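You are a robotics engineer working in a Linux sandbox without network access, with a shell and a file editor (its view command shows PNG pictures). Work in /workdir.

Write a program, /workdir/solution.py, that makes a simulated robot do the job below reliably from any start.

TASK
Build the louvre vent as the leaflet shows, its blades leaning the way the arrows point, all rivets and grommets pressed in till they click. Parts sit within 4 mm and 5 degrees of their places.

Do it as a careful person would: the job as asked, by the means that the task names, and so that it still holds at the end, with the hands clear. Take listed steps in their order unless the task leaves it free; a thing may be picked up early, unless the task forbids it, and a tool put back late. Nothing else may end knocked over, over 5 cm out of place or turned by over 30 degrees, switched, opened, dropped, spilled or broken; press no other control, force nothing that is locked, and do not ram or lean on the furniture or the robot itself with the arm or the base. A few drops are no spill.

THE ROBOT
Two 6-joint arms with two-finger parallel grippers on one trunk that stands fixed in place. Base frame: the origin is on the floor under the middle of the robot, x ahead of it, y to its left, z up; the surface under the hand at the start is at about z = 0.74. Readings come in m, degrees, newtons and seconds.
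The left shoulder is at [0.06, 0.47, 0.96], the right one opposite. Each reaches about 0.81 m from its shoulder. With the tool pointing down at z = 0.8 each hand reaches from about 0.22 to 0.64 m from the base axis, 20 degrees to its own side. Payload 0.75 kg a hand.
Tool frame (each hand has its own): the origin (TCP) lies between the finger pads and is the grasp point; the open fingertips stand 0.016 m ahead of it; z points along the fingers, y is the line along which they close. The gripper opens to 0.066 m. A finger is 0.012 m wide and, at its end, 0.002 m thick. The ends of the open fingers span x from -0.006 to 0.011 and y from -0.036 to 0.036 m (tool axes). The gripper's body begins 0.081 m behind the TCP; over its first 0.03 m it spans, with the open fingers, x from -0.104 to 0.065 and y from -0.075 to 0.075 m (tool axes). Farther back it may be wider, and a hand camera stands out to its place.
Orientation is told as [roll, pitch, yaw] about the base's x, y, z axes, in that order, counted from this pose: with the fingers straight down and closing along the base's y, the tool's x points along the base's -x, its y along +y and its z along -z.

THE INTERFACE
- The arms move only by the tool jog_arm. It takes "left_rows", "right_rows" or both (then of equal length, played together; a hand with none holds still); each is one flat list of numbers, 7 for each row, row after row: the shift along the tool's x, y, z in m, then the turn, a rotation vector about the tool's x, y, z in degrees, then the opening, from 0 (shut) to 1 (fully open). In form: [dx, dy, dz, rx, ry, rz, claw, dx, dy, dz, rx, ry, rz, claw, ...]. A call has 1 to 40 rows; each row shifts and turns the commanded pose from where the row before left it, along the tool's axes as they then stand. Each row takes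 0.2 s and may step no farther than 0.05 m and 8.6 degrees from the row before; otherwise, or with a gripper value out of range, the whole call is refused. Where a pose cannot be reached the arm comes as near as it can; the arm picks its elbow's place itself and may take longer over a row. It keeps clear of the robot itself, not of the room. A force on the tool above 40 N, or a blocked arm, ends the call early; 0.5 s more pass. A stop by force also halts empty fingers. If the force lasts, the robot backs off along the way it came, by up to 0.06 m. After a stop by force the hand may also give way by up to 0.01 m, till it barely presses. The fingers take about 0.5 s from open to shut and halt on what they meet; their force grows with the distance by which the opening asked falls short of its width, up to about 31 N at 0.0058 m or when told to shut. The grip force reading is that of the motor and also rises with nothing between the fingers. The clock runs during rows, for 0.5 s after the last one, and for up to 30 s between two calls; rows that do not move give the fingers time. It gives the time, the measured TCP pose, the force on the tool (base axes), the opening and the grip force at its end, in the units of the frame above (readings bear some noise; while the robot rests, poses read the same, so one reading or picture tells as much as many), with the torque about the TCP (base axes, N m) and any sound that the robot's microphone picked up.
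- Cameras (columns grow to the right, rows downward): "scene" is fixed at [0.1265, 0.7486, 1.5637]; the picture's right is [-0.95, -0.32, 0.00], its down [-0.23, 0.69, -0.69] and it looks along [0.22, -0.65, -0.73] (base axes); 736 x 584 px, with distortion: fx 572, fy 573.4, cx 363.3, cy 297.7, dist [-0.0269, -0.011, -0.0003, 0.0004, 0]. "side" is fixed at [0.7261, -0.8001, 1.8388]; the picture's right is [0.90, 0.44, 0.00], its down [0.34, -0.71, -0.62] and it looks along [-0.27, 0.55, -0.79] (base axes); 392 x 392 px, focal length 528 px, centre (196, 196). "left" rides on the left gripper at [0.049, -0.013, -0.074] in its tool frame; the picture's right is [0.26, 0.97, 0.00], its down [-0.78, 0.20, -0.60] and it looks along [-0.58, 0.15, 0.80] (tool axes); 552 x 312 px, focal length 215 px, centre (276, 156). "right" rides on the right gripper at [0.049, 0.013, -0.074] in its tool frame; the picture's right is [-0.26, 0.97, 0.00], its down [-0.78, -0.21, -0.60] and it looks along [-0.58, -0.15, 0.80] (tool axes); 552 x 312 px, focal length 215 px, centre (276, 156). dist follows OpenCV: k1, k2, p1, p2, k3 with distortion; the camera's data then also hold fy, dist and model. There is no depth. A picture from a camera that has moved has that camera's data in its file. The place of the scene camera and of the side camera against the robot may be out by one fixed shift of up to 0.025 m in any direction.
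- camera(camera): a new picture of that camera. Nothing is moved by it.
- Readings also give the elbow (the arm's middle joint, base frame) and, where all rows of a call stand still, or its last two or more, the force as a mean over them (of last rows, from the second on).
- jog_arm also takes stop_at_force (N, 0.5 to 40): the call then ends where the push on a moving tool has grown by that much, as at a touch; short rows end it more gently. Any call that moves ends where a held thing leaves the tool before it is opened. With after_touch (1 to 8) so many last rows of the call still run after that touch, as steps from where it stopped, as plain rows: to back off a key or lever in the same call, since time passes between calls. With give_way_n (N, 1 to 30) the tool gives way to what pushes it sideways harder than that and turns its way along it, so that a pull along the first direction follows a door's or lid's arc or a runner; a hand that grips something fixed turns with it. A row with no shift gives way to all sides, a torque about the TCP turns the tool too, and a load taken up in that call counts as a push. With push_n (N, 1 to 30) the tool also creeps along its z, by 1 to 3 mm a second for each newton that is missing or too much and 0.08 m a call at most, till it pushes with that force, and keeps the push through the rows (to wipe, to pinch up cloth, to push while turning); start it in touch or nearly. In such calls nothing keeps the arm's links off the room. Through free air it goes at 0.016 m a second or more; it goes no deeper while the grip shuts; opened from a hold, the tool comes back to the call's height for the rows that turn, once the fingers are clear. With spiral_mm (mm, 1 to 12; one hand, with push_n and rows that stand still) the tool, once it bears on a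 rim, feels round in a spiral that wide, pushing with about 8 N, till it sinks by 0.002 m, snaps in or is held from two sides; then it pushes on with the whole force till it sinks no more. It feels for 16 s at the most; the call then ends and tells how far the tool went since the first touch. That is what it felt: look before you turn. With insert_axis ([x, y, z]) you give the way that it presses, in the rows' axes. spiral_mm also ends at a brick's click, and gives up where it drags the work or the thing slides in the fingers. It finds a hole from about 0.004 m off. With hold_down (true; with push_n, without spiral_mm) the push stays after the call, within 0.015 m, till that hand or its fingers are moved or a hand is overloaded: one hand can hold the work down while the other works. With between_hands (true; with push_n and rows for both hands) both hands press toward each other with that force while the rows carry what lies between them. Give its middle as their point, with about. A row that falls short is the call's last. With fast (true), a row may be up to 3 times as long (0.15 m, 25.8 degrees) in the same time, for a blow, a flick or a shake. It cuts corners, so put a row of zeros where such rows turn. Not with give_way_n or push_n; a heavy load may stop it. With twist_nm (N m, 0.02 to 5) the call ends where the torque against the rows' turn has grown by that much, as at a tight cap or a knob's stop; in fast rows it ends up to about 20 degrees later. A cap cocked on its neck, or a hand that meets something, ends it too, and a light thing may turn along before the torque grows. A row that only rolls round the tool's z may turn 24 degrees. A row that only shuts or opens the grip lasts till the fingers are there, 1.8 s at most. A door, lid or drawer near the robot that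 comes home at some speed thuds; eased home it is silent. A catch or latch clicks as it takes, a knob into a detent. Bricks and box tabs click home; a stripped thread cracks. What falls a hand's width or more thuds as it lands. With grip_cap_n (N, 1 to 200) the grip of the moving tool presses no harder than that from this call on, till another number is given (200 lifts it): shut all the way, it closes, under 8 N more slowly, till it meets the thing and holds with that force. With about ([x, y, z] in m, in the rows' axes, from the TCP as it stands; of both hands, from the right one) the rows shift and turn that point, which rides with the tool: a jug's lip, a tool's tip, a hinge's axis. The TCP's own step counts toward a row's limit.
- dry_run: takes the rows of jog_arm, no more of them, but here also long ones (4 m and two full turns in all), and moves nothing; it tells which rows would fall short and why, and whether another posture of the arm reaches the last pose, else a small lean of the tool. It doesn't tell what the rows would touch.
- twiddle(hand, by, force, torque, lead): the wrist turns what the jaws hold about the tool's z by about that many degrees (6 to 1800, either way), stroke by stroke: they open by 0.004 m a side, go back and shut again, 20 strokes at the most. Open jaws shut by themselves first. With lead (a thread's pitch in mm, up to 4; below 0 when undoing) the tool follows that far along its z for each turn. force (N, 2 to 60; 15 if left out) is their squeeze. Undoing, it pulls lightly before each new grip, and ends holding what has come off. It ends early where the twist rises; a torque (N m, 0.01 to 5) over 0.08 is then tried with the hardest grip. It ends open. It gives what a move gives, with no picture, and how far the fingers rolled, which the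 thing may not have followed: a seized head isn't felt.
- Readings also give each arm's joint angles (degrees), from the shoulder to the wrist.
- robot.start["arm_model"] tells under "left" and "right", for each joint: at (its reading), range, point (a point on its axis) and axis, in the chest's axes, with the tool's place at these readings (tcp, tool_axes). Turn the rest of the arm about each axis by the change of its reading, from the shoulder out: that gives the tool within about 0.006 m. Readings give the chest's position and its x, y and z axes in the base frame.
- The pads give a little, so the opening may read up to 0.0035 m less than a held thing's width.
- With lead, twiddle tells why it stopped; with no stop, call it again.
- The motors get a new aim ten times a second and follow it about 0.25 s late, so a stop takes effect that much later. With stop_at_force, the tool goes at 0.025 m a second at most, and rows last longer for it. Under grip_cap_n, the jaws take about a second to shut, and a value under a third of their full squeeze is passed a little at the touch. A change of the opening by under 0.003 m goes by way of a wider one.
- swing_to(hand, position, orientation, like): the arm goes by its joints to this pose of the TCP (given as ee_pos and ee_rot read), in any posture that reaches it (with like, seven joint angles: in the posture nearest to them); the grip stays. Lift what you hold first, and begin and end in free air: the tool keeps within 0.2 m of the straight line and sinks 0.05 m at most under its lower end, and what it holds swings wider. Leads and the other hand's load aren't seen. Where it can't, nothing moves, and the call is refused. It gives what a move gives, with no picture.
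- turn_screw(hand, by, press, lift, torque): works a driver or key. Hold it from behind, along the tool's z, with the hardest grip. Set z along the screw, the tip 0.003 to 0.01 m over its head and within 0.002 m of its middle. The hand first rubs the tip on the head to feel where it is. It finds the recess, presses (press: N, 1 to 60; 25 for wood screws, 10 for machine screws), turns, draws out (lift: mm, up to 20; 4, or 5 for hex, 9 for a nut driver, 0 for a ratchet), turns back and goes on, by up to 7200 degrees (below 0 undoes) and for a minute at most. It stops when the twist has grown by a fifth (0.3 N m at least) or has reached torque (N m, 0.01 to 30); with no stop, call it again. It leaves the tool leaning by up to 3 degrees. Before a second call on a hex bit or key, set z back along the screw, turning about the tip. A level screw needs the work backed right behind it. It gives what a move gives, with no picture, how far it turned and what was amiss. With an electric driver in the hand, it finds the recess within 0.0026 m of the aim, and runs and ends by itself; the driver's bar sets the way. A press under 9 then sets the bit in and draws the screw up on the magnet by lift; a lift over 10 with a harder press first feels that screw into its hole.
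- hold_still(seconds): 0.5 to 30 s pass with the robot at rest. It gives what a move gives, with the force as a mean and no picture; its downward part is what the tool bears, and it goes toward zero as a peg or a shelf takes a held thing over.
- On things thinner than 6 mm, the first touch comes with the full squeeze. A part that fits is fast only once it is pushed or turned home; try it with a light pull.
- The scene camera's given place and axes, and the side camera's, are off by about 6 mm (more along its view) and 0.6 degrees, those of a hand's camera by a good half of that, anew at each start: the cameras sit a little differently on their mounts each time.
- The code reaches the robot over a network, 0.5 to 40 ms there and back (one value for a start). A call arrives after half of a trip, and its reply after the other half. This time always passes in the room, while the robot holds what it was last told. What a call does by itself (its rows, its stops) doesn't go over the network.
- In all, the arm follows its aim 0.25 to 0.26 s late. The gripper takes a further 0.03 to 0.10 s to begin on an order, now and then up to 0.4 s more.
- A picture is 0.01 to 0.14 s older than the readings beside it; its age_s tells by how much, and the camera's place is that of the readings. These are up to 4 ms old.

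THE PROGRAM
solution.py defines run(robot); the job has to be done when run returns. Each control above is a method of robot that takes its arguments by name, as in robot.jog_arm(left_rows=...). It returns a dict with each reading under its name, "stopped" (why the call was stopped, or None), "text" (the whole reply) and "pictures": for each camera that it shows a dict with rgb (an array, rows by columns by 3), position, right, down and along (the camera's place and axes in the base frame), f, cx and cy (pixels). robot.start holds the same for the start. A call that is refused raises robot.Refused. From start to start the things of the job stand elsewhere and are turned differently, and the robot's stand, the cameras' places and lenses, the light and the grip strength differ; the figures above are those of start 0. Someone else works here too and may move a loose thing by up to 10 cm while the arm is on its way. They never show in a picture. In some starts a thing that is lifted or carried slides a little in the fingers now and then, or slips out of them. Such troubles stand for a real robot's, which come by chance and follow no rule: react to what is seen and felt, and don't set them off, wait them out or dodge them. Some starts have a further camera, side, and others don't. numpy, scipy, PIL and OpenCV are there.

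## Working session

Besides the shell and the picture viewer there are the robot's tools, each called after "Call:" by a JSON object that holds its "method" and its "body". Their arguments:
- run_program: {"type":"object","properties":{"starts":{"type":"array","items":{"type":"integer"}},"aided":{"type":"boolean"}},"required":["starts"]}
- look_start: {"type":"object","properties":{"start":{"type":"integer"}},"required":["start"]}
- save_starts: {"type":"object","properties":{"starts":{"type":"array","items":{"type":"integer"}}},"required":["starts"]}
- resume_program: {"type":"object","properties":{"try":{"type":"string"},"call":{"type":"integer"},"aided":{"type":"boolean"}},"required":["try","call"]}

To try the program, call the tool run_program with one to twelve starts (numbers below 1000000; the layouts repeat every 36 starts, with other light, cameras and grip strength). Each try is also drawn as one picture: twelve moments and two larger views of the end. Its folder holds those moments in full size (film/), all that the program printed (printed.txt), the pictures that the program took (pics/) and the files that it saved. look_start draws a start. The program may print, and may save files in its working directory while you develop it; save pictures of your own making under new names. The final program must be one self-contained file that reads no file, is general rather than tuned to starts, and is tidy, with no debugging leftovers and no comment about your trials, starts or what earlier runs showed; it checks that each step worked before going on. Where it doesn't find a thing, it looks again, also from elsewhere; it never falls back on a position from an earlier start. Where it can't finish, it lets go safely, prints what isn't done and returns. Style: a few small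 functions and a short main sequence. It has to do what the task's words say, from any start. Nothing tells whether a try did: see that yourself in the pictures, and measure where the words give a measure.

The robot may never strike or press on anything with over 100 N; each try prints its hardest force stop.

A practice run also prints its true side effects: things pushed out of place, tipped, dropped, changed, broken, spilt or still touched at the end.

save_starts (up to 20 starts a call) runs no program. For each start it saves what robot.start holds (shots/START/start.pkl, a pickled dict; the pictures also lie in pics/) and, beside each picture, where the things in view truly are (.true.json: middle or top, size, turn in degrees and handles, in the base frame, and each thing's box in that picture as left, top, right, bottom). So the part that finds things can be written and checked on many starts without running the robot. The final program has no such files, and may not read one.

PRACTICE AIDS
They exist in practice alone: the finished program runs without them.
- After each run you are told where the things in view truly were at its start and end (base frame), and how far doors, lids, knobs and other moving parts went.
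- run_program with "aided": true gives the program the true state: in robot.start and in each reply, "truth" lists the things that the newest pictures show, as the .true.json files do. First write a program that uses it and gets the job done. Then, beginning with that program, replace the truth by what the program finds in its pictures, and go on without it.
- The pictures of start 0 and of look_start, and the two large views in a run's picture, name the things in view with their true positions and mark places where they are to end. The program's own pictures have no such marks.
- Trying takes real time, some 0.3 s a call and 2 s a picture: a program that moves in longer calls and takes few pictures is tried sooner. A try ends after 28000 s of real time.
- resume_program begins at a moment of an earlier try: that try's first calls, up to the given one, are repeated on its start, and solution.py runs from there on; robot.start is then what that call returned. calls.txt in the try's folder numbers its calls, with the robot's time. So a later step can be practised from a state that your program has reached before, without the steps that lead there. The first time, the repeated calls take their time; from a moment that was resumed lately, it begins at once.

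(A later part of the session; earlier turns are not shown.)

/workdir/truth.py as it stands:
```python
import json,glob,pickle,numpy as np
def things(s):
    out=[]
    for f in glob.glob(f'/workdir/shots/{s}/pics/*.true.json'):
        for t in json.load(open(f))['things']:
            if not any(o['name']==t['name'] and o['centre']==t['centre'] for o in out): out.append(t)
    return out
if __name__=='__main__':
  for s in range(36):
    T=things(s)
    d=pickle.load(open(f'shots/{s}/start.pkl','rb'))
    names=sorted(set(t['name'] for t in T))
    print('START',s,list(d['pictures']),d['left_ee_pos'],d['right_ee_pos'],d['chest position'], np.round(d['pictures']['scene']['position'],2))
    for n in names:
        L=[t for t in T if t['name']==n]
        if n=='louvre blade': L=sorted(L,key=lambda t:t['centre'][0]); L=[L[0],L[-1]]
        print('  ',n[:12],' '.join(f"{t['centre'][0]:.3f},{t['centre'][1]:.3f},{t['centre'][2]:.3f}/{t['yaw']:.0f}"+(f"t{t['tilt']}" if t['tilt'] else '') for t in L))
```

Call:
{"method": "run_program", "body": {"starts": [0]}}

```text
start 0: the program ran to its end; ended at 26 s after 26 calls; force stops 0; side effects: none; picture: runs/003_start0/film.png
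truly, at the start (base frame, m): insect screen middle [0.567, -0.265, 0.761], turned -90.0 degrees; slotted blade comb middle [0.37, 0.02, 0.775], turned 0.0 degrees; slotted blade comb middle [0.315, 0.02, 0.775], turned 0.0 degrees; louvre blade middle [0.305, -0.265, 0.775], turned -90.0 degrees; louvre blade middle [0.336, -0.265, 0.775], turned -90.0 degrees; louvre blade middle [0.367, -0.265, 0.775], turned -90.0 degrees; louvre blade middle [0.398, -0.265, 0.775], turned -90.0 degrees; louvre blade middle [0.429, -0.265, 0.775], turned -90.0 degrees; louvre blade middle [0.46, -0.265, 0.775], turned -90.0 degrees; face frame middle [0.527, 0.386, 0.77], turned -109.0 degrees; push rivet middle [0.272, 0.297, 0.751], turned 102.0 degrees; rubber grommet middle [0.32, 0.375, 0.768], turned -90.0 degrees; push rivet middle [0.406, 0.191, 0.763], turned 177.0 degrees; rubber grommet middle [0.32, 0.32, 0.768], turned -90.0 degrees; push rivet middle [0.537, 0.219, 0.763], turned -71.0 degrees; rubber grommet middle [0.32, 0.265, 0.768], turned -90.0 degrees
truly, at the end (base frame, m): insect screen middle [0.567, -0.265, 0.761], turned -90.0 degrees; slotted blade comb middle [0.37, 0.02, 0.775], turned 0.0 degrees; slotted blade comb middle [0.315, 0.02, 0.775], turned 0.0 degrees; louvre blade middle [0.305, -0.265, 0.775], turned -90.0 degrees; louvre blade middle [0.336, -0.265, 0.775], turned -90.0 degrees; louvre blade middle [0.367, -0.265, 0.775], turned -90.0 degrees; louvre blade middle [0.398, -0.265, 0.775], turned -90.0 degrees; louvre blade middle [0.429, -0.265, 0.775], turned -90.0 degrees; louvre blade middle [0.46, -0.265, 0.775], turned -90.0 degrees; face frame middle [0.527, 0.386, 0.77], turned -109.0 degrees; push rivet middle [0.272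, 0.297, 0.751], turned 102.0 degrees; rubber grommet middle [0.32, 0.375, 0.768], turned -90.0 degrees; push rivet middle [0.406, 0.191, 0.763], turned 177.0 degrees; rubber grommet middle [0.32, 0.32, 0.768], turned -90.0 degrees; push rivet middle [0.537, 0.219, 0.763], turned -71.0 degrees; rubber grommet middle [0.32, 0.265, 0.768], turned -90.0 degrees
orce: 0.0
left_joint angles: [45.0, 36.0, 0.0, 49.7, -13.5, 80.4, 45.8]
left_elbow: [0.2211, 0.3125, 1.1668]
right_ee_pos: [0.3133, -0.1656, 1.0731]
right_ee_rot: [-0.5, 0.3, 0.1]
right_wrist_force: [0.2, -0.6, -0.5]
right_mean force: [-0.28, -0.92, -0.73]
right_wrist_torque: [0.03, 0.01, -0.01]
right_opening: 0.0662
right_finger_force: 0.1
right_joint angles: [50.3, 7.7, 0.0, 77.8, -0.1, 95.2, 50.1]
right_elbow: [0.1221, -0.3932, 1.248]
left joints allow a turn about the tool's z of: [220.0, -130.0]
chest position: [0.0, -0.0, 0.96]
chest axes: [[1.0, 0.0, 0.0], [0.0, 1.0, 0.0], [0.0, 0.0, 1.0]]
dict_keys(['stopped', 'text', 't', 'left_ee_pos', 'left_ee_rot', 'left_wrist_force', 'left_mean force', 'left_wrist_torque', 'left_opening', 'left_finger_force', 'left_joint angles', 'left_elbow', 'right_ee_pos', 'right_ee_rot', 'right_wrist_force', 'right_mean force', 'right_wrist_torque', 'right_opening', 'right_finger_force', 'right_joint angles', 'right_elbow', "left joints allow a turn about the tool's z of", 'chest position', 'chest axes', 'pictures'])
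taken 1.1633286476135254
dict_keys(['stopped', 'text', 'taken', 'pictures'])
go [0.62 0.15 0.95] [0, -35, 0] -> [0.6176, 0.1498, 0.9509] [-0.5, -34.2, 0.4] [-8.0, 5.2, -0.6] 4.5 None [] 1.94
go [0.65 0.15 0.95] [0, -25, 0] -> [0.6383, 0.1489, 0.951] [-0.4, -28.3, 0.0] [-8.0, 5.3, -1.9] 5.6 None [] 0.99
go [0.65 0.04 0.95] [0, -25, 0] -> [0.6396, 0.1476, 0.9511] [-0.4, -28.2, 0.3] [-4.1, 3.0, 0.2] 6.4 None [] 0.86
go [ 0.62 -0.05  0.95] [0, -25, 0] -> [0.637, 0.1439, 0.9511] [-0.4, -28.1, 0.0] [-3.4, 3.0, -0.5] 7.2 None [] 0.94
go [0.62 0.   0.88] [0, -25, 0] -> [0.635, 0.1919, 0.8522] [0.5, -25.9, -0.4] [10.2, -6.6, -1.2] 8.9 None [] 1.56
go [0.62 0.12 0.88] [0, -25, 0] -> [0.6365, 0.3105, 0.8554] [-0.1, -26.1, 0.1] [9.0, -2.3, -1.5] 10.6 None [] 1.8
go [0.5  0.04 0.9 ] [0, 10, 0] -> [0.5196, 0.233, 0.8946] [-0.5, 6.6, -0.1] [-9.0, 3.3, -0.4] 12.5 None [] 1.81
go [0.5  0.04 0.9 ] [0, 30, 0] -> [0.5214, 0.2289, 0.8965] [-0.9, 24.4, -0.4] [0.2, -0.4, 0.8] 14.1 None [] 1.5
go [0.35 0.02 0.87] [0, 0, 0] -> [0.3707, 0.2133, 0.8408] [0.3, -3.3, 0.0] [5.4, -3.6, -1.9] 16.4 None [] 2.64
go [0.35 0.02 0.84] [0, 0, -90] -> [0.3758, 0.2103, 0.8262] [5.0, -0.9, -89.7] [0.4, 0.0, 1.0] 20.0 None [] 3.19
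go [0.33 0.3  0.82] [0, 0, 0] -> [0.3563, 0.4892, 0.7938] [-1.2, -4.4, -0.5] [2.6, 0.0, -2.5] 23.5 None [] 3.69
go [0.5  0.35 0.87] [0, 0, 0] -> [0.5185, 0.5369, 0.8608] [-1.5, -4.7, 0.1] [-6.1, -1.0, 0.1] 25.9 None [] 2.22
```

```bash
cd /workdir; ls runs/003_start0 runs/003_start0/pics; head -30 runs/003_start0/printed.txt; cat runs/003_start0/calls.txt | cut -c1-200 | head; cat > mont.py <<'E'
import sys,cv2,numpy as np,os
# mont.py out cols scale files...
out=sys.argv[1];cols=int(sys.argv[2]);s=float(sys.argv[3]);fs=sys.argv[4:]
ims=[]
for f in fs:
    im=cv2.imread(f); im=cv2.resize(im,None,fx=s,fy=s,interpolation=cv2.INTER_CUBIC if s>1 else cv2.INTER_AREA)
    cv2.putText(im,os.path.basename(f)[:-4],(3,14),0,0.5,(0,255,255),1); ims.append(im)
h=max(i.shape[0] for i in ims);w=max(i.shape[1] for i in ims)
ims=[cv2.copyMakeBorder(i,0,h-i.shape[0],0,w-i.shape[1],0) for i in ims]
while len(ims)%cols: ims.append(np.zeros_like(ims[0]))
cv2.imwrite(out,np.vstack([np.hstack(ims[r:r+cols]) for r in range(0,len(ims),cols)]))
E
python3 mont.py tmp/a.png 3 1 runs/003_start0/pics/0{0[1-9],1*,2*}_left.png
```

```text
runs/003_start0:
calls.txt
film
film.png
pics
printed.txt
solution.py

runs/003_start0/pics:
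000_left.json
000_left.png
000_right.json
000_right.png
000_scene.json
000_scene.png
000_side.json
000_side.png
002_left.json
002_left.png
004_left.json
004_left.png
007_left.json
007_left.png
009_left.json
009_left.png
011_left.json
011_left.png
013_left.json
013_left.png
016_left.json
016_left.png
018_left.json
018_left.png
020_left.json
020_left.png
023_left.json
023_left.png
025_left.json
025_left.png
028_left.json
028_left.png
030_left.json
030_left.png
['Refused', 'start']
go [0.5 0.1 1. ] [0, -20, 0] -> [0.4969, 0.0988, 1.0013] [-0.4, -19.4, 0.4] [-7.0, 5.8, -2.8] 2.6 None [] 2.71
t: 2.6
left_ee_pos: [0.4969, 0.0988, 1.0013]
left_ee_rot: [-0.4, -19.4, 0.4]
left_wrist_force: [-7.0, 5.8, -2.8]
left_mean force: [-5.92, 5.98, -2.08]
left_wrist_torque: [0.03, 0.14, 0.04]
left_opening: 0.0664
left_finger_force: 0.0
left_joint angles: [45.0, 36.0, 0.0, 49.7, -13.5, 80.4, 45.8]
left_elbow: [0.2211, 0.3125, 1.1668]
right_ee_pos: [0.3133, -0.1656, 1.0731]
right_ee_rot: [-0.5, 0.3, 0.1]
right_wrist_force: [0.2, -0.6, -0.5]
right_mean force: [-0.28, -0.92, -0.73]
right_wrist_torque: [0.03, 0.01, -0.01]
right_opening: 0.0662
right_finger_force: 0.1
right_joint angles: [50.3, 7.7, 0.0, 77.8, -0.1, 95.2, 50.1]
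right_elbow: [0.1221, -0.3932, 1.248]
left joints allow a turn about the tool's z of: [220.0, -130.0]
chest position: [0.0, -0.0, 0.96]
chest axes: [[1.0, 0.0, 0.0], [0.0, 1.0, 0.0], [0.0, 0.0, 1.0]]
dict_keys(['stopped', 'text', 't', 'left_ee_pos', 'left_ee_rot', 'left_wrist_force', 'left_mean force', 'left_wrist_torque', 'left_opening', 'left_finger_force', 'left_joint angles', 'left_elbow', 'right_ee_pos', 'right_ee_rot', 'right_wrist_force', 'right_mean force', 'right_wrist_torque', 'right_opening', 'right_finger_force', 'right_joint angles', 'right_elbow', "left joints allow a turn about the tool's z of", 'chest position', 'chest axes', 'pictures'])
taken 1.1633286476135254
dict_keys(['stopped', 'text', 'taken', 'pictures'])
go [0.62 0.15 0.95] [0, -35, 0] -> [0.6176, 0.1498, 0.9509] [-0.5, -34.2, 0.4] [-8.0, 5.2, -0.6] 4.5 None [] 1.94
go [0.65 0.15 0.95] [0, -25, 0] -> [0.6383, 0.1489, 0.951] [-0.4, -28.3, 0.0] [-8.0, 5.3, -1.9] 5.6 None [] 0.99
go [0.65 0.04 0.95] [0, -25, 0] -> [0.6396, 0.1476, 0.9511] [-0.4, -28.2, 0.3] [-4.1, 3.0, 0.2] 6.4 None [] 0.86
1 2.6 s jog_arm
2 2.6 s camera
3 4.5 s jog_arm
4 4.6 s camera
5 5.6 s jog_arm
6 5.6 s camera
7 6.4 s jog_arm
8 6.4 s camera
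9 7.2 s jog_arm
10 7.2 s camera
```

View /workdir/tmp/a.png

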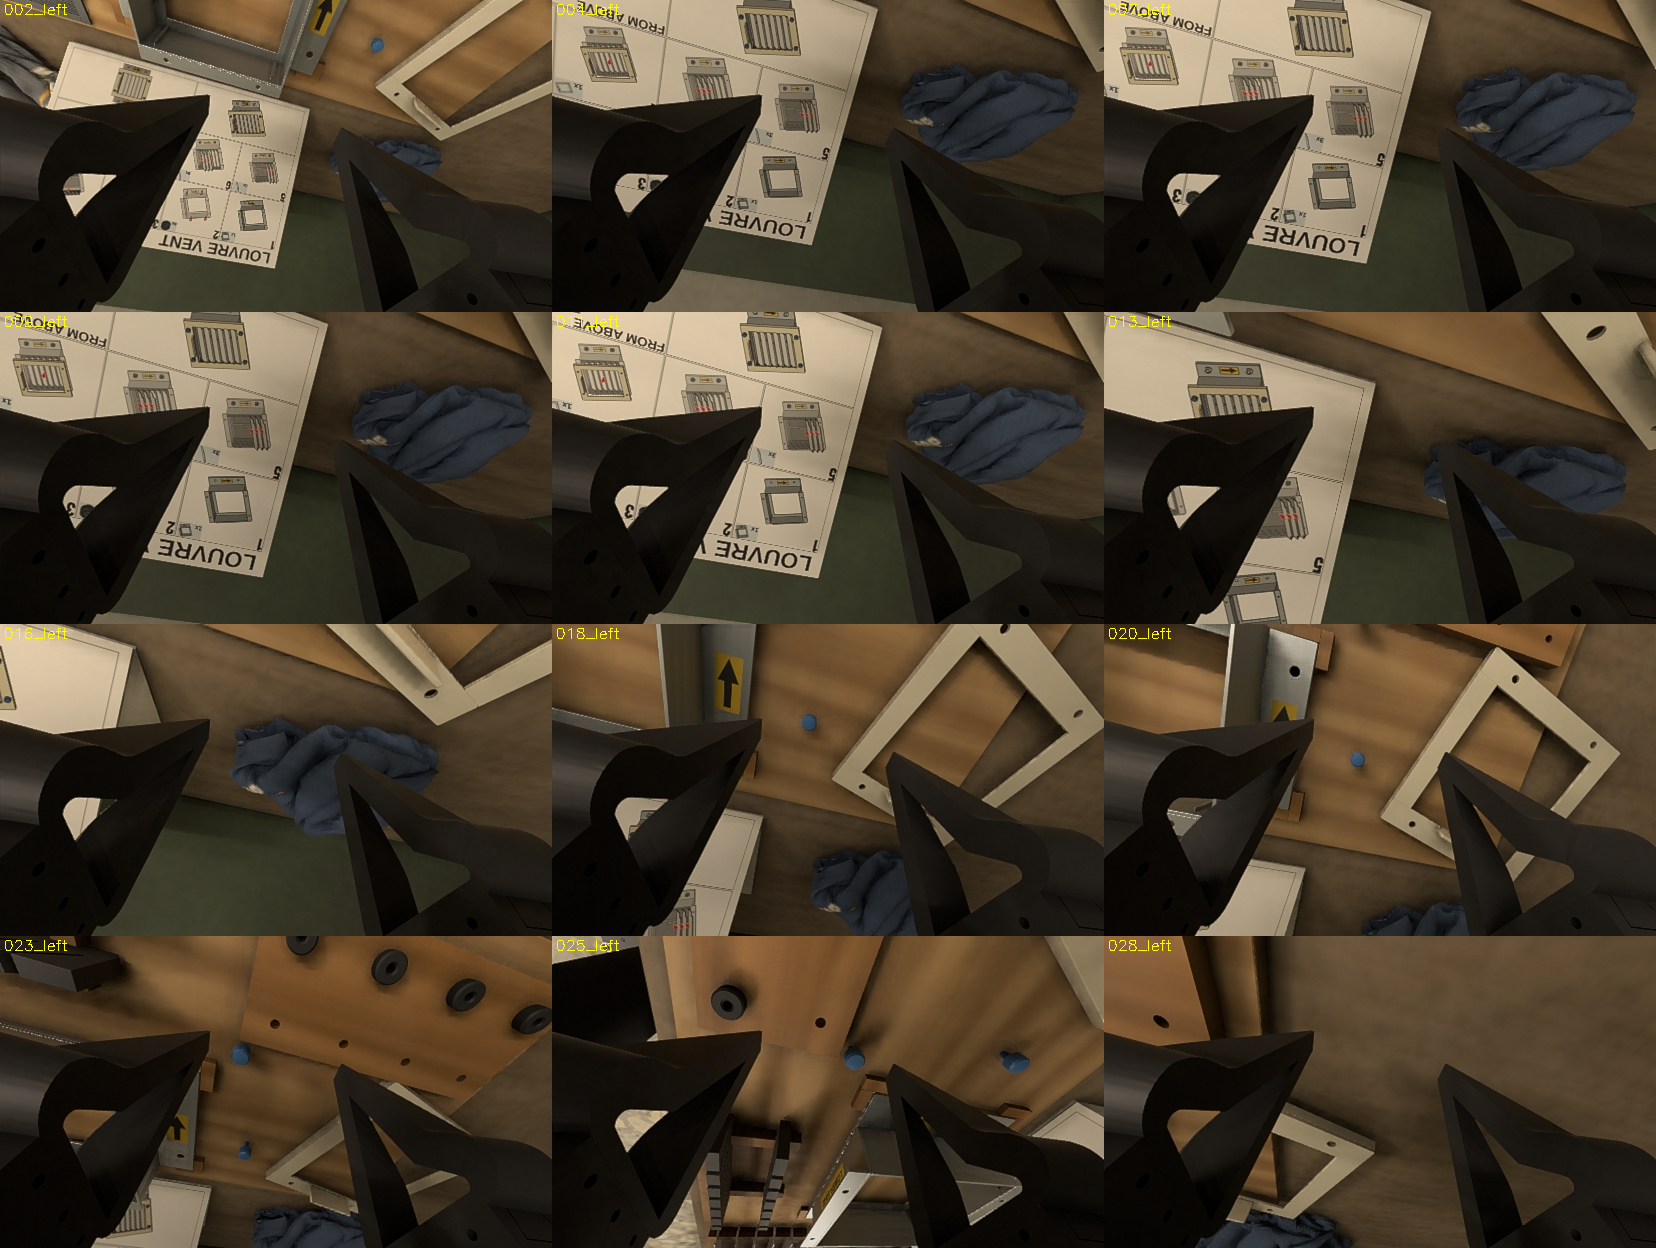

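```bash
cd /workdir; python3 - <<'E'
from truth import *
for s in range(36):
    T=things(s)
    d=pickle.load(open(f'shots/{s}/start.pkl','rb'))
    sc=[t for t in T if t['name']=='insect screen'][0]
    o=np.array(sc['centre'][:2])-[0.567,-0.315]
    m=d['arm_model']
    P=d['pictures']
    print(s,o.round(3),m['left']['point'][1],m['right']['point'][1],P['left']['f'],P['right']['f'],P['left']['rgb'].shape[:2],'dist' in P['left'],P['scene']['f'],P['scene']['rgb'].shape[:2],P['side']['position'].round(2))
E
```

```text
0 [0.   0.05] [0.06, 0.47, 0.0] [0.06, -0.47, 0.0] 215.3 215.3 (312, 552) False 572.0 (584, 736) [ 0.73 -0.8   1.84]
1 [0.05 0.1 ] [0.06, 0.47, 0.0] [0.06, -0.47, 0.0] 215.3 215.3 (312, 552) False 664.2 (584, 736) [-0.54 -0.95  1.82]
2 [0.  0.1] [0.06, 0.47, 0.0] [0.06, -0.47, 0.0] 215.3 215.3 (312, 552) False 644.0 (584, 736) [0.14 0.75 1.6 ]
3 [0.  0.1] [0.06, 0.47, 0.0] [0.06, -0.47, 0.0] 215.3 215.3 (312, 552) False 764.4 (584, 736) [ 0.14 -0.52  1.61]
4 [0.  0.1] [0.06, 0.47, 0.0] [0.06, -0.47, 0.0] 215.3 215.3 (312, 552) False 656.8 (584, 736) [0.7  0.63 1.64]
5 [0.05 0.  ] [0.06, 0.47, 0.0] [0.06, -0.47, 0.0] 215.3 215.3 (312, 552) False 592.8 (584, 736) [ 0.12 -0.68  1.47]
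6 [0.1 0. ] [0.06, 0.47, 0.0] [0.06, -0.47, 0.0] 215.3 215.3 (312, 552) False 663.7 (584, 736) [0.29 0.79 1.46]
7 [0. 0.] [0.06, 0.47, 0.0] [0.06, -0.47, 0.0] 215.3 215.3 (312, 552) False 743.4 (584, 736) [-0.41 -0.87  2.14]
8 [ 0.05 -0.1 ] [0.06, 0.47, 0.0] [0.06, -0.47, 0.0] 215.3 215.3 (312, 552) False 762.6 (584, 736) [ 0.09 -0.54  1.69]
9 [0. 0.] [0.06, 0.47, 0.0] [0.06, -0.47, 0.0] 215.3 215.3 (312, 552) False 738.0 (584, 736) [-0.25 -0.8   2.31]
10 [0. 0.] [0.06, 0.47, 0.0] [0.06, -0.47, 0.0] 215.3 215.3 (312, 552) False 678.9 (584, 736) [-0.54 -0.95  1.95]
11 [0. 0.] [0.06, 0.47, 0.0] [0.06, -0.47, 0.0] 215.3 215.3 (312, 552) False 637.9 (584, 736) [-0.41 -0.76  2.17]
12 [0.05 0.05] [0.06, 0.47, 0.0] [0.06, -0.47, 0.0] 215.3 215.3 (312, 552) False 672.7 (584, 736) [0.87 0.45 1.63]
13 [0. 0.] [0.06, 0.47, 0.0] [0.06, -0.47, 0.0] 215.3 215.3 (312, 552) False 685.4 (584, 736) [ 0.76 -0.49  1.64]
14 [0. 0.] [0.06, 0.47, 0.0] [0.06, -0.47, 0.0] 215.3 215.3 (312, 552) False 764.4 (584, 736) [ 0.24 -1.07  1.6 ]
15 [0. 0.] [0.06, 0.47, 0.0] [0.06, -0.47, 0.0] 215.3 215.3 (312, 552) False 600.3 (584, 736) [ 0.25 -0.79  1.41]
16 [0.05 0.  ] [0.06, 0.47, 0.0] [0.06, -0.47, 0.0] 215.3 215.3 (312, 552) False 694.9 (584, 736) [ 0.2  -0.78  1.91]
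17 [0.05 0.05] [0.06, 0.47, 0.0] [0.06, -0.47, 0.0] 215.3 215.3 (312, 552) False 665.8 (584, 736) [0.94 0.56 1.52]
18 [0. 0.] [0.06, 0.47, 0.0] [0.06, -0.47, 0.0] 215.3 215.3 (312, 552) False 640.2 (584, 736) [0.08 0.79 1.29]
19 [ 0.05 -0.1 ] [0.06, 0.47, 0.0] [0.06, -0.47, 0.0] 215.3 215.3 (312, 552) False 617.2 (584, 736) [0.12 0.51 1.63]
20 [0. 0.] [0.06, 0.47, 0.0] [0.06, -0.47, 0.0] 215.3 215.3 (312, 552) False 606.8 (584, 736) [-0.02  0.73  1.96]
21 [0. 0.] [0.06, 0.47, 0.0] [0.06, -0.47, 0.0] 215.3 215.3 (312, 552) False 631.2 (584, 736) [0.6  0.68 1.52]
22 [-0.005  0.119] [0.06, 0.47, 0.0] [0.06, -0.47, 0.0] 215.3 215.3 (312, 552) False 592.8 (584, 736) [ 0.12 -1.    2.15]
23 [ 0.05 -0.05] [0.06, 0.47, 0.0] [0.06, -0.47, 0.0] 215.3 215.3 (312, 552) False 764.4 (584, 736) [0.16 0.66 1.98]
24 [0.  0.1] [0.06, 0.47, 0.0] [0.06, -0.47, 0.0] 215.3 215.3 (312, 552) False 618.3 (584, 736) [-0.19 -1.12  1.94]
25 [0. 0.] [0.06, 0.47, 0.0] [0.06, -0.47, 0.0] 215.3 215.3 (312, 552) False 764.4 (584, 736) [0.06 0.74 1.98]
26 [0.1 0. ] [0.06, 0.47, 0.0] [0.06, -0.47, 0.0] 215.3 215.3 (312, 552) False 590.7 (584, 736) [-0.39 -0.95  2.05]
27 [0. 0.] [0.06, 0.47, 0.0] [0.06, -0.47, 0.0] 215.3 215.3 (312, 552) False 639.7 (584, 736) [ 0.89 -0.57  1.48]
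28 [0. 0.] [0.06, 0.47, 0.0] [0.06, -0.47, 0.0] 215.3 215.3 (312, 552) False 590.0 (584, 736) [0.83 0.52 1.59]
29 [0.05 0.  ] [0.06, 0.47, 0.0] [0.06, -0.47, 0.0] 215.3 215.3 (312, 552) False 674.8 (584, 736) [-0.34 -0.93  2.15]
30 [0. 0.] [0.06, 0.47, 0.0] [0.06, -0.47, 0.0] 215.3 215.3 (312, 552) False 590.5 (584, 736) [0.81 0.35 1.7 ]
31 [0. 0.] [0.06, 0.47, 0.0] [0.06, -0.47, 0.0] 215.3 215.3 (312, 552) False 699.2 (584, 736) [0.78 0.58 1.58]
32 [ 0.05 -0.05] [0.06, 0.47, 0.0] [0.06, -0.47, 0.0] 215.3 215.3 (312, 552) False 640.2 (584, 736) [-0.63 -1.53  2.11]
33 [0.05 0.05] [0.06, 0.47, 0.0] [0.06, -0.47, 0.0] 215.3 215.3 (312, 552) False 620.5 (584, 736) [-0.05  0.7   1.91]
34 [ 0.  -0.1] [0.06, 0.47, 0.0] [0.06, -0.47, 0.0] 215.3 215.3 (312, 552) False 654.4 (584, 736) [ 0.79 -0.59  1.63]
35 [0.   0.05] [0.06, 0.47, 0.0] [0.06, -0.47, 0.0] 215.3 215.3 (312, 552) False 609.9 (584, 736) [ 0.68 -0.67  1.44]
```

```bash
cd /workdir; cat > kin.py <<'E'
import numpy as np, time, pickle
from scipy.spatial.transform import Rotation as Rot
R0=np.diag([-1.,1,-1])
def rot(rpy): return Rot.from_euler('xyz',rpy,degrees=True).as_matrix()@R0
def rpy(R): return Rot.from_matrix(R@R0).as_euler('xyz',degrees=True)
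def rv(v): return Rot.from_rotvec(np.radians(v)).as_matrix()
def unit(v): v=np.array(v,float); return v/np.linalg.norm(v)
SH={'left':np.array([0.06,0.47,0.96]),'right':np.array([0.06,-0.47,0.96])}
def ik(hand,p,R):
    s=1 if hand=='right' else -1
    w=np.array(p)-0.2*R[:,2]-SH[hand]
    d=np.linalg.norm(w); h=np.hypot(w[0],w[1]); az=np.arctan2(w[1],w[0])
    c=(d*d-0.306**2-0.09)/(2*0.306*0.3)
    e=np.arccos(np.clip(c,-1,1))
    a=np.arctan2(h,w[2])-np.arctan2(0.3*np.sin(e),0.306+0.3*np.cos(e))
    f=a+e
    F=Rot.from_euler('ZY',[az,f]).as_matrix()   # z along the forearm
    q4,q5,q6=Rot.from_matrix(F.T@R).as_euler('ZYZ',degrees=True)
    return d,np.array([s*np.degrees(az),np.degrees(a)-11.3,0,np.degrees(e)+11.3,s*q4,q5,s*q6])
CAM={'left':(np.array([0.049,-0.013,-0.074]),np.array([[0.26,0.97,0],[-0.78,0.20,-0.60],[-0.58,0.15,0.80]]).T),
     'right':(np.array([0.049,0.013,-0.074]),np.array([[-0.26,0.97,0],[-0.78,-0.21,-0.60],[-0.58,-0.15,0.80]]).T)}
def aim(hand,target,R,dist,px=(276,80)):
    c,A=CAM[hand]
    d=R@A@unit([(px[0]-276)/215.3,(px[1]-156)/215.3,1])
    return np.array(target)-d*dist-R@c
def tool(yaw,lean=0,toward=0):
    "yaw about the vertical, then fingers leaning by lean towards the azimuth toward"
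    t=np.radians(toward)
    return rv(lean*np.array([np.sin(t),-np.cos(t),0]))@rot([0,0,yaw])
def lowest(p,R):
    pts=[[x,y,z] for x in(-.104,.065) for y in(-.075,.075) for z in(-.081,-.111)]+[[0,y,.016] for y in(-.036,.036)]+[[-.15,0,-.14]]
    return (np.array(pts)@R.T+p)
E
python3 - <<'E'
from kin import *
np.set_printoptions(precision=4,suppress=True)
for s in (0,1,2,3):
  d=pickle.load(open(f'shots/{s}/start.pkl','rb'))
  for h in('left','right'):
    R=rot(d[h+'_ee_rot']);p=np.array(d[h+'_ee_pos'])
    print(ik(h,p,R),d[h+'_joint angles'])
    c=d['pictures'][h]
    print('   cam',R.T@(c['position']-p),R.T@c['right'],R.T@c['down'],R.T@c['along'])
print(ik('left',[0.4969, 0.0988, 1.0013],rot([-0.4, -19.4, 0.4])))
E
```

```text
(np.float64(0.5311123097185639), array([60.2165, 14.9003,  0.    , 68.8754, -0.0379, 96.894 , 60.2106])) [60.2, 15.0, 0.0, 68.8, 0.0, 96.9, 60.1]
   cam [ 0.0487 -0.0129 -0.0735] [0.2561 0.9666 0.0008] [-0.776   0.2061 -0.5962] [-0.5764  0.1521  0.8028]
(np.float64(0.5064011403646016), array([50.2805,  7.5647,  0.    , 77.9375, -0.0901, 95.074 , 50.1717])) [50.3, 7.7, 0.0, 77.8, 0.0, 95.2, 50.1]
   cam [ 0.0484  0.013  -0.0745] [-0.2557  0.9667  0.0015] [-0.7763 -0.2044 -0.5963] [-0.5762 -0.1537  0.8028]
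(np.float64(0.5144149147979709), array([49.9659,  6.4495,  0.    , 75.1257, -0.0156, 99.065 , 49.9618])) [50.0, 6.5, 0.0, 75.0, 0.0, 99.1, 49.9]
   cam [ 0.0487 -0.0131 -0.0734] [ 0.2554  0.9668 -0.0015] [-0.7757  0.2041 -0.5972] [-0.577   0.1537  0.8022]
(np.float64(0.5389175516239277), array([60.6206, 17.4123,  0.    , 65.7313,  0.0152, 97.4393, 60.5212])) [60.6, 17.6, 0.0, 65.5, 0.1, 97.6, 60.5]
   cam [ 0.0485  0.0131 -0.0744] [-0.2564  0.9666 -0.0004] [-0.7762 -0.2061 -0.5959] [-0.576  -0.1525  0.8031]
(np.float64(0.5274476284556578), array([ 50.1823,   8.3267,   0.    ,  70.2985,  -0.0917, 101.9509,
        50.1624])) [50.2, 8.5, 0.0, 70.1, 0.0, 102.1, 50.1]
   cam [ 0.0484 -0.0131 -0.0737] [ 0.2568  0.9664 -0.0006] [-0.7758  0.2057 -0.5965] [-0.5764  0.1536  0.8026]
(np.float64(0.5206181527511733), array([52.1222, 17.5672,  0.    , 72.8707, -0.0539, 90.2812, 52.0201])) [52.1, 17.7, 0.0, 72.8, 0.0, 90.3, 52.0]
   cam [ 0.0483  0.0127 -0.0741] [-0.256   0.9666 -0.0002] [-0.7756 -0.2055 -0.5968] [-0.5769 -0.1527  0.8023]
(np.float64(0.5002042118656335), array([31.9626, 12.7956,  0.    , 80.0418,  0.0631, 87.8305, 31.9582])) [31.9, 12.9, 0.0, 79.9, 0.1, 87.9, 31.8]
   cam [ 0.0485 -0.0129 -0.0734] [0.2557 0.9668 0.001 ] [-0.7764  0.2058 -0.5957] [-0.5761  0.1514  0.8032]
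(np.float64(0.5408401127636231), array([53.1749, 22.9803,  0.    , 64.9309, -0.0995, 92.8889, 53.1681])) [53.2, 23.1, 0.0, 64.8, -0.1, 92.9, 53.1]
   cam [ 0.049   0.0129 -0.0742] [-0.2563  0.9666  0.0012] [-0.7758 -0.2049 -0.5967] [-0.5765 -0.1538  0.8025]
(np.float64(0.5720244583921317), array([ 44.985 ,  35.9189,   0.    ,  49.8555, -13.5846,  80.3222,
        45.9706]))
```

```bash
cd /workdir; cat > body.py <<'E'
def views():
    H=np.array([0.525,-0.163,0.78]); V=[]
    R='right'
    # housing from many sides
    for yaw,lean,tw,d,t in [(180,30,0,.26,H),(180,20,30,.2,H),(0,0,0,.22,H),(45,0,0,.2,H),(90,0,0,.2,H),(135,0,0,.2,H),(-90,20,60,.2,H),(-45,0,0,.22,H),
        (0,0,0,.13,H+[.085,-.075,0.01]),(0,10,40,.13,H+[.085,.075,0.01]),(180,0,0,.13,H+[-.085,-.075,0.01]),(150,10,40,.13,H+[-.085,.075,0.01]),
        (90,0,0,.15,H+[0,-.12,-0.02]),(0,10,0,.15,H+[-.1,0,0.0]),
        # combs
        (0,10,0,.14,[.315,-.13,.78]),(180,10,180,.15,[.37,-.13,.78]),(90,0,0,.14,[.34,-.17,.78]),(180,30,0,.16,[.34,-.13,.78]),
        # blades
        (0,10,0,.15,[.305,-.415,.78]),(90,10,90,.13,[.38,-.49,.78]),(180,30,0,.2,[.38,-.415,.78]),(180,10,180,.15,[.46,-.415,.78]),
        # screen
        (180,30,0,.17,[.567,-.415,.76]),(90,10,90,.13,[.567,-.415,.76]),(30,0,0,.13,[.567,-.415,.76]),
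        ]:
        T=tool(yaw,lean,tw); V.append((R,aim(R,t,T,d,(276,90)),T))
    for t,d in [((.72,-.33,.77),.13),((.72,-.12,.77),.15),((.79,-.37,.84),.12),((.79,-.26,.84),.12),((.79,-.15,.84),.15),((.85,-.37,.90),.14),((.85,-.26,.90),.15),((.85,-.15,.90),.2)]:
        T=tool(0,45,15); V.append((R,aim(R,t,T,d,(276,50)),T))
    L='left'
    for yaw,lean,tw,d,t in [(0,0,0,.12,[.32,.2,.77]),(0,25,0,.12,[.32,.2,.77]),(-90,20,-90,.11,[.319,.004,.765]),(90,15,90,.11,[.302,.343,.747]),(180,30,0,.11,[.302,.343,.747]),(180,30,0,.2,[.536,.167,.77]),(0,0,0,.15,[.6,.167,.77]),(90,10,-30,.15,[.6,.167,.77]),(-90,10,-90,.15,[.6,.167,.77]),(-170,0,0,.15,[.45,.167,.77])]:
        T=tool(yaw,lean,tw); V.append((L,aim(L,t,T,d,(276,100)),T))
    return V
def run(robot):
    log=[];last={}
    for h,p,T in views():
        try:
            if h in last and np.linalg.norm(Rot.from_matrix(last[h][1].T@T).as_rotvec())+5*np.linalg.norm(p-last[h][0])>0.3:
                robot.swing_to(hand=h,position=list(map(float,last[h][0]*[.9,1,0]+[0,0,.96])),orientation=list(map(float,rpy(last[h][1]))))
                robot.swing_to(hand=h,position=list(map(float,p*[.9,1,0]+[0,0,.96])),orientation=list(map(float,rpy(T))),like=list(map(float,ik(h,p,T)[1])))
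            r=robot.swing_to(hand=h,position=list(map(float,p)),orientation=list(map(float,rpy(T))),like=list(map(float,ik(h,p,T)[1])))
        except robot.Refused as e:
            print('refused',p,e); continue
        last[h]=(p,T)
        c=robot.camera(camera=h)['pictures'][h]
        print(len(log),h,p.round(3),rpy(T).round(),r[h+'_ee_pos'],r[h+'_ee_rot'],r['t'],r['stopped'])
        log.append((h,r,c))
    pickle.dump(log,open('log.pkl','wb'))
E
cat kin.py body.py > solution.py; python3 - <<'E'
from solution import *
np.set_printoptions(precision=3,suppress=True,linewidth=200)
for i,(h,p,T) in enumerate(views()):
    d,q=ik(h,p,T); b=lowest(p,T)
    print(i,h,p,round(d,3),q.round(),'low',b[:,2].min().round(3),'leaf',((b[:,2]-.74)-(b[:,0]-.697)*1.15).min().round(3))
E
```

```text
0 right [ 0.471 -0.171  0.946] 0.459 [  44.   18.    0.   93.  -27.   50. -122.] low 0.932 leaf 0.443
1 right [ 0.507 -0.186  0.891] 0.476 [  33.   26.    0.   88.   -1.   46. -146.] low 0.87 leaf 0.343
2 right [ 0.502 -0.158  0.913] 0.562 [35. 41.  0. 55. -0. 84. 35.] low 0.897 leaf 0.358
3 right [ 0.511 -0.172  0.894] 0.557 [ 33.  42.   0.  58.  -0.  81. -12.] low 0.878 leaf 0.303
4 right [ 0.522 -0.179  0.894] 0.562 [ 32.  43.   0.  55.   0.  82. -58.] low 0.878 leaf 0.298
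5 right [ 0.534 -0.177  0.894] 0.573 [  32.   46.    0.   49.    0.   84. -103.] low 0.878 leaf 0.296
6 right [ 0.508 -0.181  0.893] 0.489 [ 29.  29.   0.  84.  13.  51. 112.] low 0.871 leaf 0.317
7 right [ 0.512 -0.143  0.913] 0.579 [36. 46.  0. 46.  0. 88. 81.] low 0.897 leaf 0.321
8 right [ 0.617 -0.24   0.838] 0.607 [22. 71.  0. 11.  0. 97. 22.] low 0.822 leaf 0.152
9 right [ 0.61  -0.096  0.838] 0.635 [34. 72.  0. 11.  1. 87. 34.] low 0.818 leaf 0.176
10 right [ 0.433 -0.236  0.838] 0.448 [  32.   27.    0.   96.    0.   57. -148.] low 0.822 leaf 0.385
11 right [ 0.429 -0.088  0.838] 0.502 [  46.   37.    0.   79.   -1.   54. -103.] low 0.816 leaf 0.373
12 right [ 0.526 -0.283  0.827] 0.506 [ 22.  38.   0.  78.   0.  64. -68.] low 0.811 leaf 0.227
13 right [ 0.413 -0.164  0.846] 0.45 [44. 26.  0. 95. -9. 51. 49.] low 0.83 leaf 0.413
14 right [ 0.308 -0.132  0.837] 0.407 [ 58.  21.   0. 107. -12.  47.  65.] low 0.822 leaf 0.525
15 right [ 0.382 -0.129  0.846] 0.5 [  44.   35.    0.   80.    7.   72. -139.] low 0.83 leaf 0.448
16 right [ 0.342 -0.167  0.838] 0.421 [ 47.  23.   0. 103.  -0.  54. -43.] low 0.822 leaf 0.449
17 right [ 0.304 -0.13   0.848] 0.374 [ 67.  18.   0. 115. -43.  43. -82.] low 0.834 leaf 0.536
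18 right [ 0.293 -0.416  0.846] 0.222 [ 15. -10.   0. 148.  -5.  32.  19.] low 0.83 leaf 0.551
19 right [ 0.382 -0.492  0.829] 0.334 [ -10.   12.    0.  124.   14.   46. -110.] low 0.813 leaf 0.393
20 right [ 0.337 -0.418  0.887] 0.21 [  16.  -18.    0.  151.  -24.   20. -143.] low 0.873 leaf 0.538
21 right [ 0.472 -0.414  0.846] 0.457 [   7.   28.    0.   93.    1.   69. -173.] low 0.83 leaf 0.344
22 right [ 0.53  -0.416  0.838] 0.377 [   8.   20.    0.  114.  -15.   16. -158.] low 0.824 leaf 0.267
23 right [ 0.569 -0.417  0.809] 0.512 [  2.  42.   0.  76.  11.  62. -93.] low 0.793 leaf 0.158
24 right [ 0.574 -0.414  0.808] 0.519 [  6.  43.   0.  73.   0.  64. -24.] low 0.792 leaf 0.144
25 right [ 0.703 -0.349  0.824] 0.513 [ 9. 46.  0. 76. 17. 14. -5.] low 0.807 leaf 0.044
26 right [ 0.687 -0.142  0.836] 0.571 [ 31.  57.   0.  51. -23.  30.  46.] low 0.818 leaf 0.074
27 right [ 0.781 -0.388  0.889] 0.59 [ 4. 59.  0. 38. 12. 40. -2.] low 0.871 leaf 0.019
28 right [ 0.781 -0.278  0.889] 0.609 [15. 72.  0. 11.  0. 52. 15.] low 0.871 leaf 0.019
29 right [ 0.757 -0.172  0.906] 0.624 [25. 71.  0. 11. -9. 54. 27.] low 0.888 leaf 0.064
30 right [ 0.825 -0.39   0.96 ] 0.645 [ 4. 66.  0. 11.  9. 59.  2.] low 0.942 leaf 0.04
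31 right [ 0.817 -0.282  0.966] 0.655 [14. 66.  0. 11.  1. 58. 14.] low 0.948 leaf 0.055
32 right [ 0.777 -0.178  0.995] 0.658 [24. 63.  0. 11. -7. 61. 25.] low 0.977 leaf 0.13
33 left [0.325 0.202 0.807] 0.38 [ 45.  21.   0. 114.  -0.  45.  45.] low 0.791 leaf 0.456
34 left [0.309 0.202 0.806] 0.316 [ 58.  16.   0. 128. -46.  30.  98.] low 0.791 leaf 0.49
35 left [0.322 0.005 0.794] 0.475 [ 57.  38.   0.  88.  18.  38. -46.] low 0.779 leaf 0.429
36 left [0.299 0.344 0.776] 0.298 [ 37.  17.   0. 132. -19.  41. 142.] low 0.761 leaf 0.436
37 left [0.28  0.34  0.767] 0.178 [  47.   14.    0.  157. -119.   25.  -15.] low 0.753 leaf 0.483
38 left [0.501 0.173 0.878] 0.462 [  41.   27.    0.   92.  -30.   41. -119.] low 0.864 leaf 0.34
39 left [0.594 0.166 0.835] 0.619 [30. 72.  0. 11. -0. 97. 30.] low 0.819 leaf 0.174
40 left [0.591 0.167 0.834] 0.581 [ 30.  55.   0.  44.   0.  71. 120.] low 0.813 leaf 0.162
41 left [0.599 0.184 0.833] 0.599 [ 25.  63.   0.  29.   9.  83. -66.] low 0.817 leaf 0.149
42 left [0.455 0.169 0.835] 0.502 [  37.   37.    0.   79.   -0.   64. -133.] low 0.819 leaf 0.349
```

```bash
cd /workdir; python3 - <<'E'
s=open('body.py').read()
s=s.replace("(0,0,0,.13,H+[.085,-.075,0.01]),(0,10,40,.13,H+[.085,.075,0.01])","(0,10,20,.13,H+[.085,-.075,0.01]),(0,25,40,.13,H+[.085,.075,0.01])")
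s=s.replace("[((.72,-.33,.77),.13),((.72,-.12,.77),.15),((.79,-.37,.84),.12),((.79,-.26,.84),.12),((.79,-.15,.84),.15),((.85,-.37,.90),.14),((.85,-.26,.90),.15),((.85,-.15,.90),.2)]","[((.725,-.31,.79),.15),((.725,-.11,.79),.16),((.77,-.36,.865),.14),((.77,-.26,.865),.14),((.77,-.15,.865),.16),((.77,-.06,.865),.2),((.815,-.36,.94),.16),((.815,-.26,.94),.17),((.815,-.15,.94),.2)]")
s=s.replace("T=tool(0,45,15)","T=tool(0,55,15)").replace("(180,30,0,.11,[.302,.343,.747]),","(0,0,0,.12,[.302,.343,.747]),").replace("(0,0,0,.15,[.6,.167,.77])","(0,15,-20,.15,[.6,.167,.77])").replace("(-90,10,-90,.15,[.6,.167,.77])","(-90,15,-50,.15,[.6,.167,.77])")
open('body.py','w').write(s)
E
cat kin.py body.py > solution.py; python3 - <<'E'
from solution import *
np.set_printoptions(precision=3,suppress=True,linewidth=200)
for i,(h,p,T) in enumerate(views()):
    d,q=ik(h,p,T); b=lowest(p,T)
    if i in(8,9) or i>24: print(i,h,p,round(d,3),q.round(),'low',b[:,2].min().round(3),'leaf',(((b[:,2]-.74)-(b[:,0]-.697)*1.75).min()/2).round(3))
E
```

```text
8 right [ 0.609 -0.243  0.839] 0.564 [23. 50.  0. 54. -0. 66. 23.] low 0.821 leaf 0.094
9 right [ 0.601 -0.104  0.835] 0.572 [33. 54.  0. 50.  4. 51. 32.] low 0.811 leaf 0.109
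25 right [ 0.681 -0.335  0.849] 0.472 [  11.   40.    0.   89.  142.    5. -129.] low 0.828 leaf 0.045
26 right [ 0.672 -0.136  0.853] 0.54 [ 33.  51.   0.  65. -57.  17.  81.] low 0.832 leaf 0.055
27 right [ 0.735 -0.383  0.919] 0.524 [  5.  41.   0.  72.  33.  15. -23.] low 0.898 leaf 0.033
28 right [ 0.735 -0.283  0.919] 0.542 [16. 45.  0. 65. -2. 16. 17.] low 0.898 leaf 0.033
29 right [ 0.717 -0.176  0.928] 0.565 [ 27.  49.   0.  54. -24.  24.  44.] low 0.907 leaf 0.053
30 right [ 0.682 -0.092  0.945] 0.581 [ 36.  52.   0.  44. -31.  34.  54.] low 0.924 leaf 0.093
31 right [ 0.762 -0.386  1.003] 0.568 [ 4. 42.  0. 52. 17. 32. -5.] low 0.982 leaf 0.051
32 right [ 0.753 -0.287  1.007] 0.577 [15. 45.  0. 47.  0. 33. 14.] low 0.986 leaf 0.061
33 right [ 0.727 -0.182  1.02 ] 0.591 [ 26.  49.   0.  37. -14.  41.  32.] low 0.999 leaf 0.091
34 left [0.325 0.202 0.807] 0.38 [ 45.  21.   0. 114.  -0.  45.  45.] low 0.791 leaf 0.298
35 left [0.309 0.202 0.806] 0.316 [ 58.  16.   0. 128. -46.  30.  98.] low 0.791 leaf 0.359
36 left [0.322 0.005 0.794] 0.475 [ 57.  38.   0.  88.  18.  38. -46.] low 0.779 leaf 0.317
37 left [0.299 0.344 0.776] 0.298 [ 37.  17.   0. 132. -19.  41. 142.] low 0.761 leaf 0.327
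38 left [0.307 0.345 0.784] 0.278 [ 27.  12.   0. 137.  -0.  31.  27.] low 0.768 leaf 0.302
39 left [0.501 0.173 0.878] 0.462 [  41.   27.    0.   92.  -30.   41. -119.] low 0.864 leaf 0.226
40 left [0.579 0.171 0.831] 0.551 [31. 48.  0. 60. -3. 57. 32.] low 0.813 leaf 0.126
41 left [0.591 0.167 0.834] 0.581 [ 30.  55.   0.  44.   0.  71. 120.] low 0.813 leaf 0.101
42 left [0.588 0.185 0.831] 0.556 [ 26.  49.   0.  58.   7.  59. -66.] low 0.81 leaf 0.103
43 left [0.455 0.169 0.835] 0.502 [  37.   37.    0.   79.   -0.   64. -133.] low 0.819 leaf 0.232
```

Call:
{"method": "run_program", "body": {"starts": [34]}}

```text
start 34: the program ran to its end; ended at 180 s after 170 calls; force stops 0; side effects: none; picture: runs/004_start34/film.png
truly, at the start (base frame, m): insect screen middle [0.567, -0.415, 0.761], turned -90.0 degrees; slotted blade comb middle [0.37, -0.13, 0.775], turned 0.0 degrees; slotted blade comb middle [0.315, -0.13, 0.775], turned 0.0 degrees; louvre blade middle [0.305, -0.415, 0.775], turned -90.0 degrees; louvre blade middle [0.336, -0.415, 0.775], turned -90.0 degrees; louvre blade middle [0.367, -0.415, 0.775], turned -90.0 degrees; louvre blade middle [0.398, -0.415, 0.775], turned -90.0 degrees; louvre blade middle [0.429, -0.415, 0.775], turned -90.0 degrees; louvre blade middle [0.46, -0.415, 0.775], turned -90.0 degrees; face frame middle [0.536, 0.167, 0.77], turned -93.0 degrees; push rivet middle [0.302, 0.343, 0.747], turned 180.0 degrees; rubber grommet middle [0.32, 0.225, 0.768], turned -90.0 degrees; push rivet middle [0.417, 0.305, 0.751], turned -63.0 degrees; rubber grommet middle [0.32, 0.17, 0.768], turned -90.0 degrees; push rivet middle [0.319, 0.004, 0.763], turned 54.0 degrees; rubber grommet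 middle [0.32, 0.115, 0.768], turned -90.0 degrees
truly, at the end (base frame, m): insect screen middle [0.567, -0.415, 0.761], turned -90.0 degrees; slotted blade comb middle [0.37, -0.13, 0.775], turned 0.0 degrees; slotted blade comb middle [0.315, -0.13, 0.775], turned 0.0 degrees; louvre blade middle [0.305, -0.415, 0.775], turned -90.0 degrees; louvre blade middle [0.336, -0.415, 0.775], turned -90.0 degrees; louvre blade middle [0.367, -0.415, 0.775], turned -90.0 degrees; louvre blade middle [0.398, -0.415, 0.775], turned -90.0 degrees; louvre blade middle [0.429, -0.415, 0.775], turned -90.0 degrees; louvre blade middle [0.46, -0.415, 0.775], turned -90.0 degrees; face frame middle [0.536, 0.167, 0.77], turned -93.0 degrees; push rivet middle [0.302, 0.343, 0.747], turned 180.0 degrees; rubber grommet middle [0.32, 0.225, 0.768], turned -90.0 degrees; push rivet middle [0.417, 0.305, 0.751], turned -63.0 degrees; rubber grommet middle [0.32, 0.171, 0.768], turned -90.0 degrees; push rivet middle [0.319, 0.004, 0.763], turned 54.0 degrees; rubber grommet middle [0.32, 0.115, 0.768], turned -90.0 degrees
] [0.3822, -0.4927, 0.8297] [0.1, -9.9, 90.1] 75.5 None
19 right [ 0.337 -0.418  0.887] [  0.  30. 180.] [0.3367, -0.4174, 0.8884] [0.1, 29.8, 179.9] 79.2 None
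20 right [ 0.472 -0.414  0.846] [  0. -10. 180.] [0.4652, -0.414, 0.8429] [0.2, -11.0, -179.8] 83.1 None
21 right [ 0.53  -0.416  0.838] [  0.  30. 180.] [0.5228, -0.4161, 0.8327] [0.4, 28.8, -180.0] 87.0 None
22 right [ 0.569 -0.417  0.809] [  0. -10.  90.] [0.5626, -0.4165, 0.8031] [1.4, -9.9, 90.0] 91.0 None
23 right [ 0.574 -0.414  0.808] [ 0.  0. 30.] [0.5671, -0.4126, 0.8026] [0.7, 1.3, 29.8] 94.8 None
24 right [ 0.681 -0.335  0.849] [ 20. -52. -10.] [0.6765, -0.3343, 0.8399] [19.7, -51.3, -9.3] 101.3 None
25 right [ 0.672 -0.136  0.853] [ 20. -52. -10.] [0.6673, -0.1384, 0.8416] [18.5, -51.1, -8.9] 107.6 None
26 right [ 0.735 -0.383  0.919] [ 20. -52. -10.] [0.7305, -0.3817, 0.9088] [19.8, -51.1, -9.5] 112.3 None
27 right [ 0.735 -0.283  0.919] [ 20. -52. -10.] [0.7311, -0.2832, 0.908] [19.3, -51.3, -9.3] 116.4 None
28 right [ 0.717 -0.176  0.928] [ 20. -52. -10.] [0.7135, -0.176, 0.9157] [19.3, -51.2, -9.4] 120.0 None
29 right [ 0.682 -0.092  0.945] [ 20. -52. -10.] [0.6784, -0.0915, 0.9329] [18.8, -51.3, -9.0] 123.3 None
30 right [ 0.762 -0.386  1.003] [ 20. -52. -10.] [0.76, -0.3849, 0.9908] [20.1, -51.1, -9.8] 128.2 None
31 right [ 0.753 -0.287  1.007] [ 20. -52. -10.] [0.751, -0.2864, 0.9946] [19.3, -51.3, -9.5] 132.5 None
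32 right [ 0.727 -0.182  1.02 ] [ 20. -52. -10.] [0.7252, -0.1814, 1.006] [18.9, -51.0, -9.2] 136.7 None
33 left [0.325 0.202 0.807] [0. 0. 0.] [0.3216, 0.2023, 0.7963] [1.3, 1.3, 0.1] 138.8 None
34 left [0.309 0.202 0.806] [  0. -25.   0.] [0.3086, 0.2006, 0.8065] [0.2, -25.3, 0.0] 142.6 None
35 left [0.322 0.005 0.794] [  0. -20. -90.] [0.3198, 0.0063, 0.7921] [-0.5, -19.5, -90.1] 147.1 None
36 left [0.299 0.344 0.776] [  0. -15.  90.] [0.3, 0.343, 0.7768] [0.2, -15.1, 89.9] 152.5 None
37 left [0.307 0.345 0.784] [0. 0. 0.] [0.3072, 0.3436, 0.7855] [0.0, 0.1, 0.3] 157.5 None
38 left [0.501 0.173 0.878] [  0.  30. 180.] [0.495, 0.176, 0.8713] [-1.2, 28.8, 179.4] 162.6 None
39 left [0.579 0.171 0.831] [ -5. -14.   1.] [0.5718, 0.1745, 0.8226] [-4.4, -12.6, 0.5] 167.4 None
40 left [0.591 0.167 0.834] [-9.  5. 90.] [0.5855, 0.1696, 0.8246] [-7.2, 4.2, 89.7] 171.4 None
41 left [0.588 0.185 0.831] [ 10. -11. -91.] [0.5814, 0.1874, 0.8221] [8.2, -10.7, -90.8] 176.6 None
42 left [0.455 0.169 0.835] [   0.    0. -170.] [0.4535, 0.1686, 0.8341] [-0.4, -0.3, -170.0] 180.3 None
```

```bash
cd /workdir; ls runs/004_start34; head -3 runs/004_start34/printed.txt; grep -i refus runs/004_start34/printed.txt; python3 - <<'E'
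import pickle,cv2,os
os.makedirs('v34',exist_ok=True)
L=pickle.load(open('runs/004_start34/log.pkl','rb'))
for i,(h,r,c) in enumerate(L): cv2.imwrite(f'v34/{i:02d}.png',c['rgb'][:,:,::-1])
ims=[cv2.resize(L[i][2]['rgb'][:150,110:442,::-1][::-1,::-1],None,fx=2.4,fy=2.4,interpolation=cv2.INTER_CUBIC) for i in (30,31,32,26,27,28,29,24,25,25)]
import numpy as np
cv2.imwrite('tmp/a.png',np.vstack([np.hstack(ims[i:i+2]) for i in range(0,10,2)]))
E
```

```text
calls.txt
film
film.png
log.pkl
pics
printed.txt
solution.py
0 right [ 0.471 -0.171  0.946] [  0.  30. 180.] [0.4674, -0.1754, 0.9383] [0.5, 29.0, 179.7] 2.7 None
1 right [ 0.507 -0.186  0.891] [-10.  17. 178.] [0.5009, -0.1888, 0.885] [-9.5, 16.3, 178.7] 5.8 None
2 right [ 0.502 -0.158  0.913] [0. 0. 0.] [0.4984, -0.1591, 0.9061] [-0.6, 0.8, 0.0] 10.7 None
refused [ 0.42901338 -0.08803315  0.83755095] it found no way there; nothing moved
```

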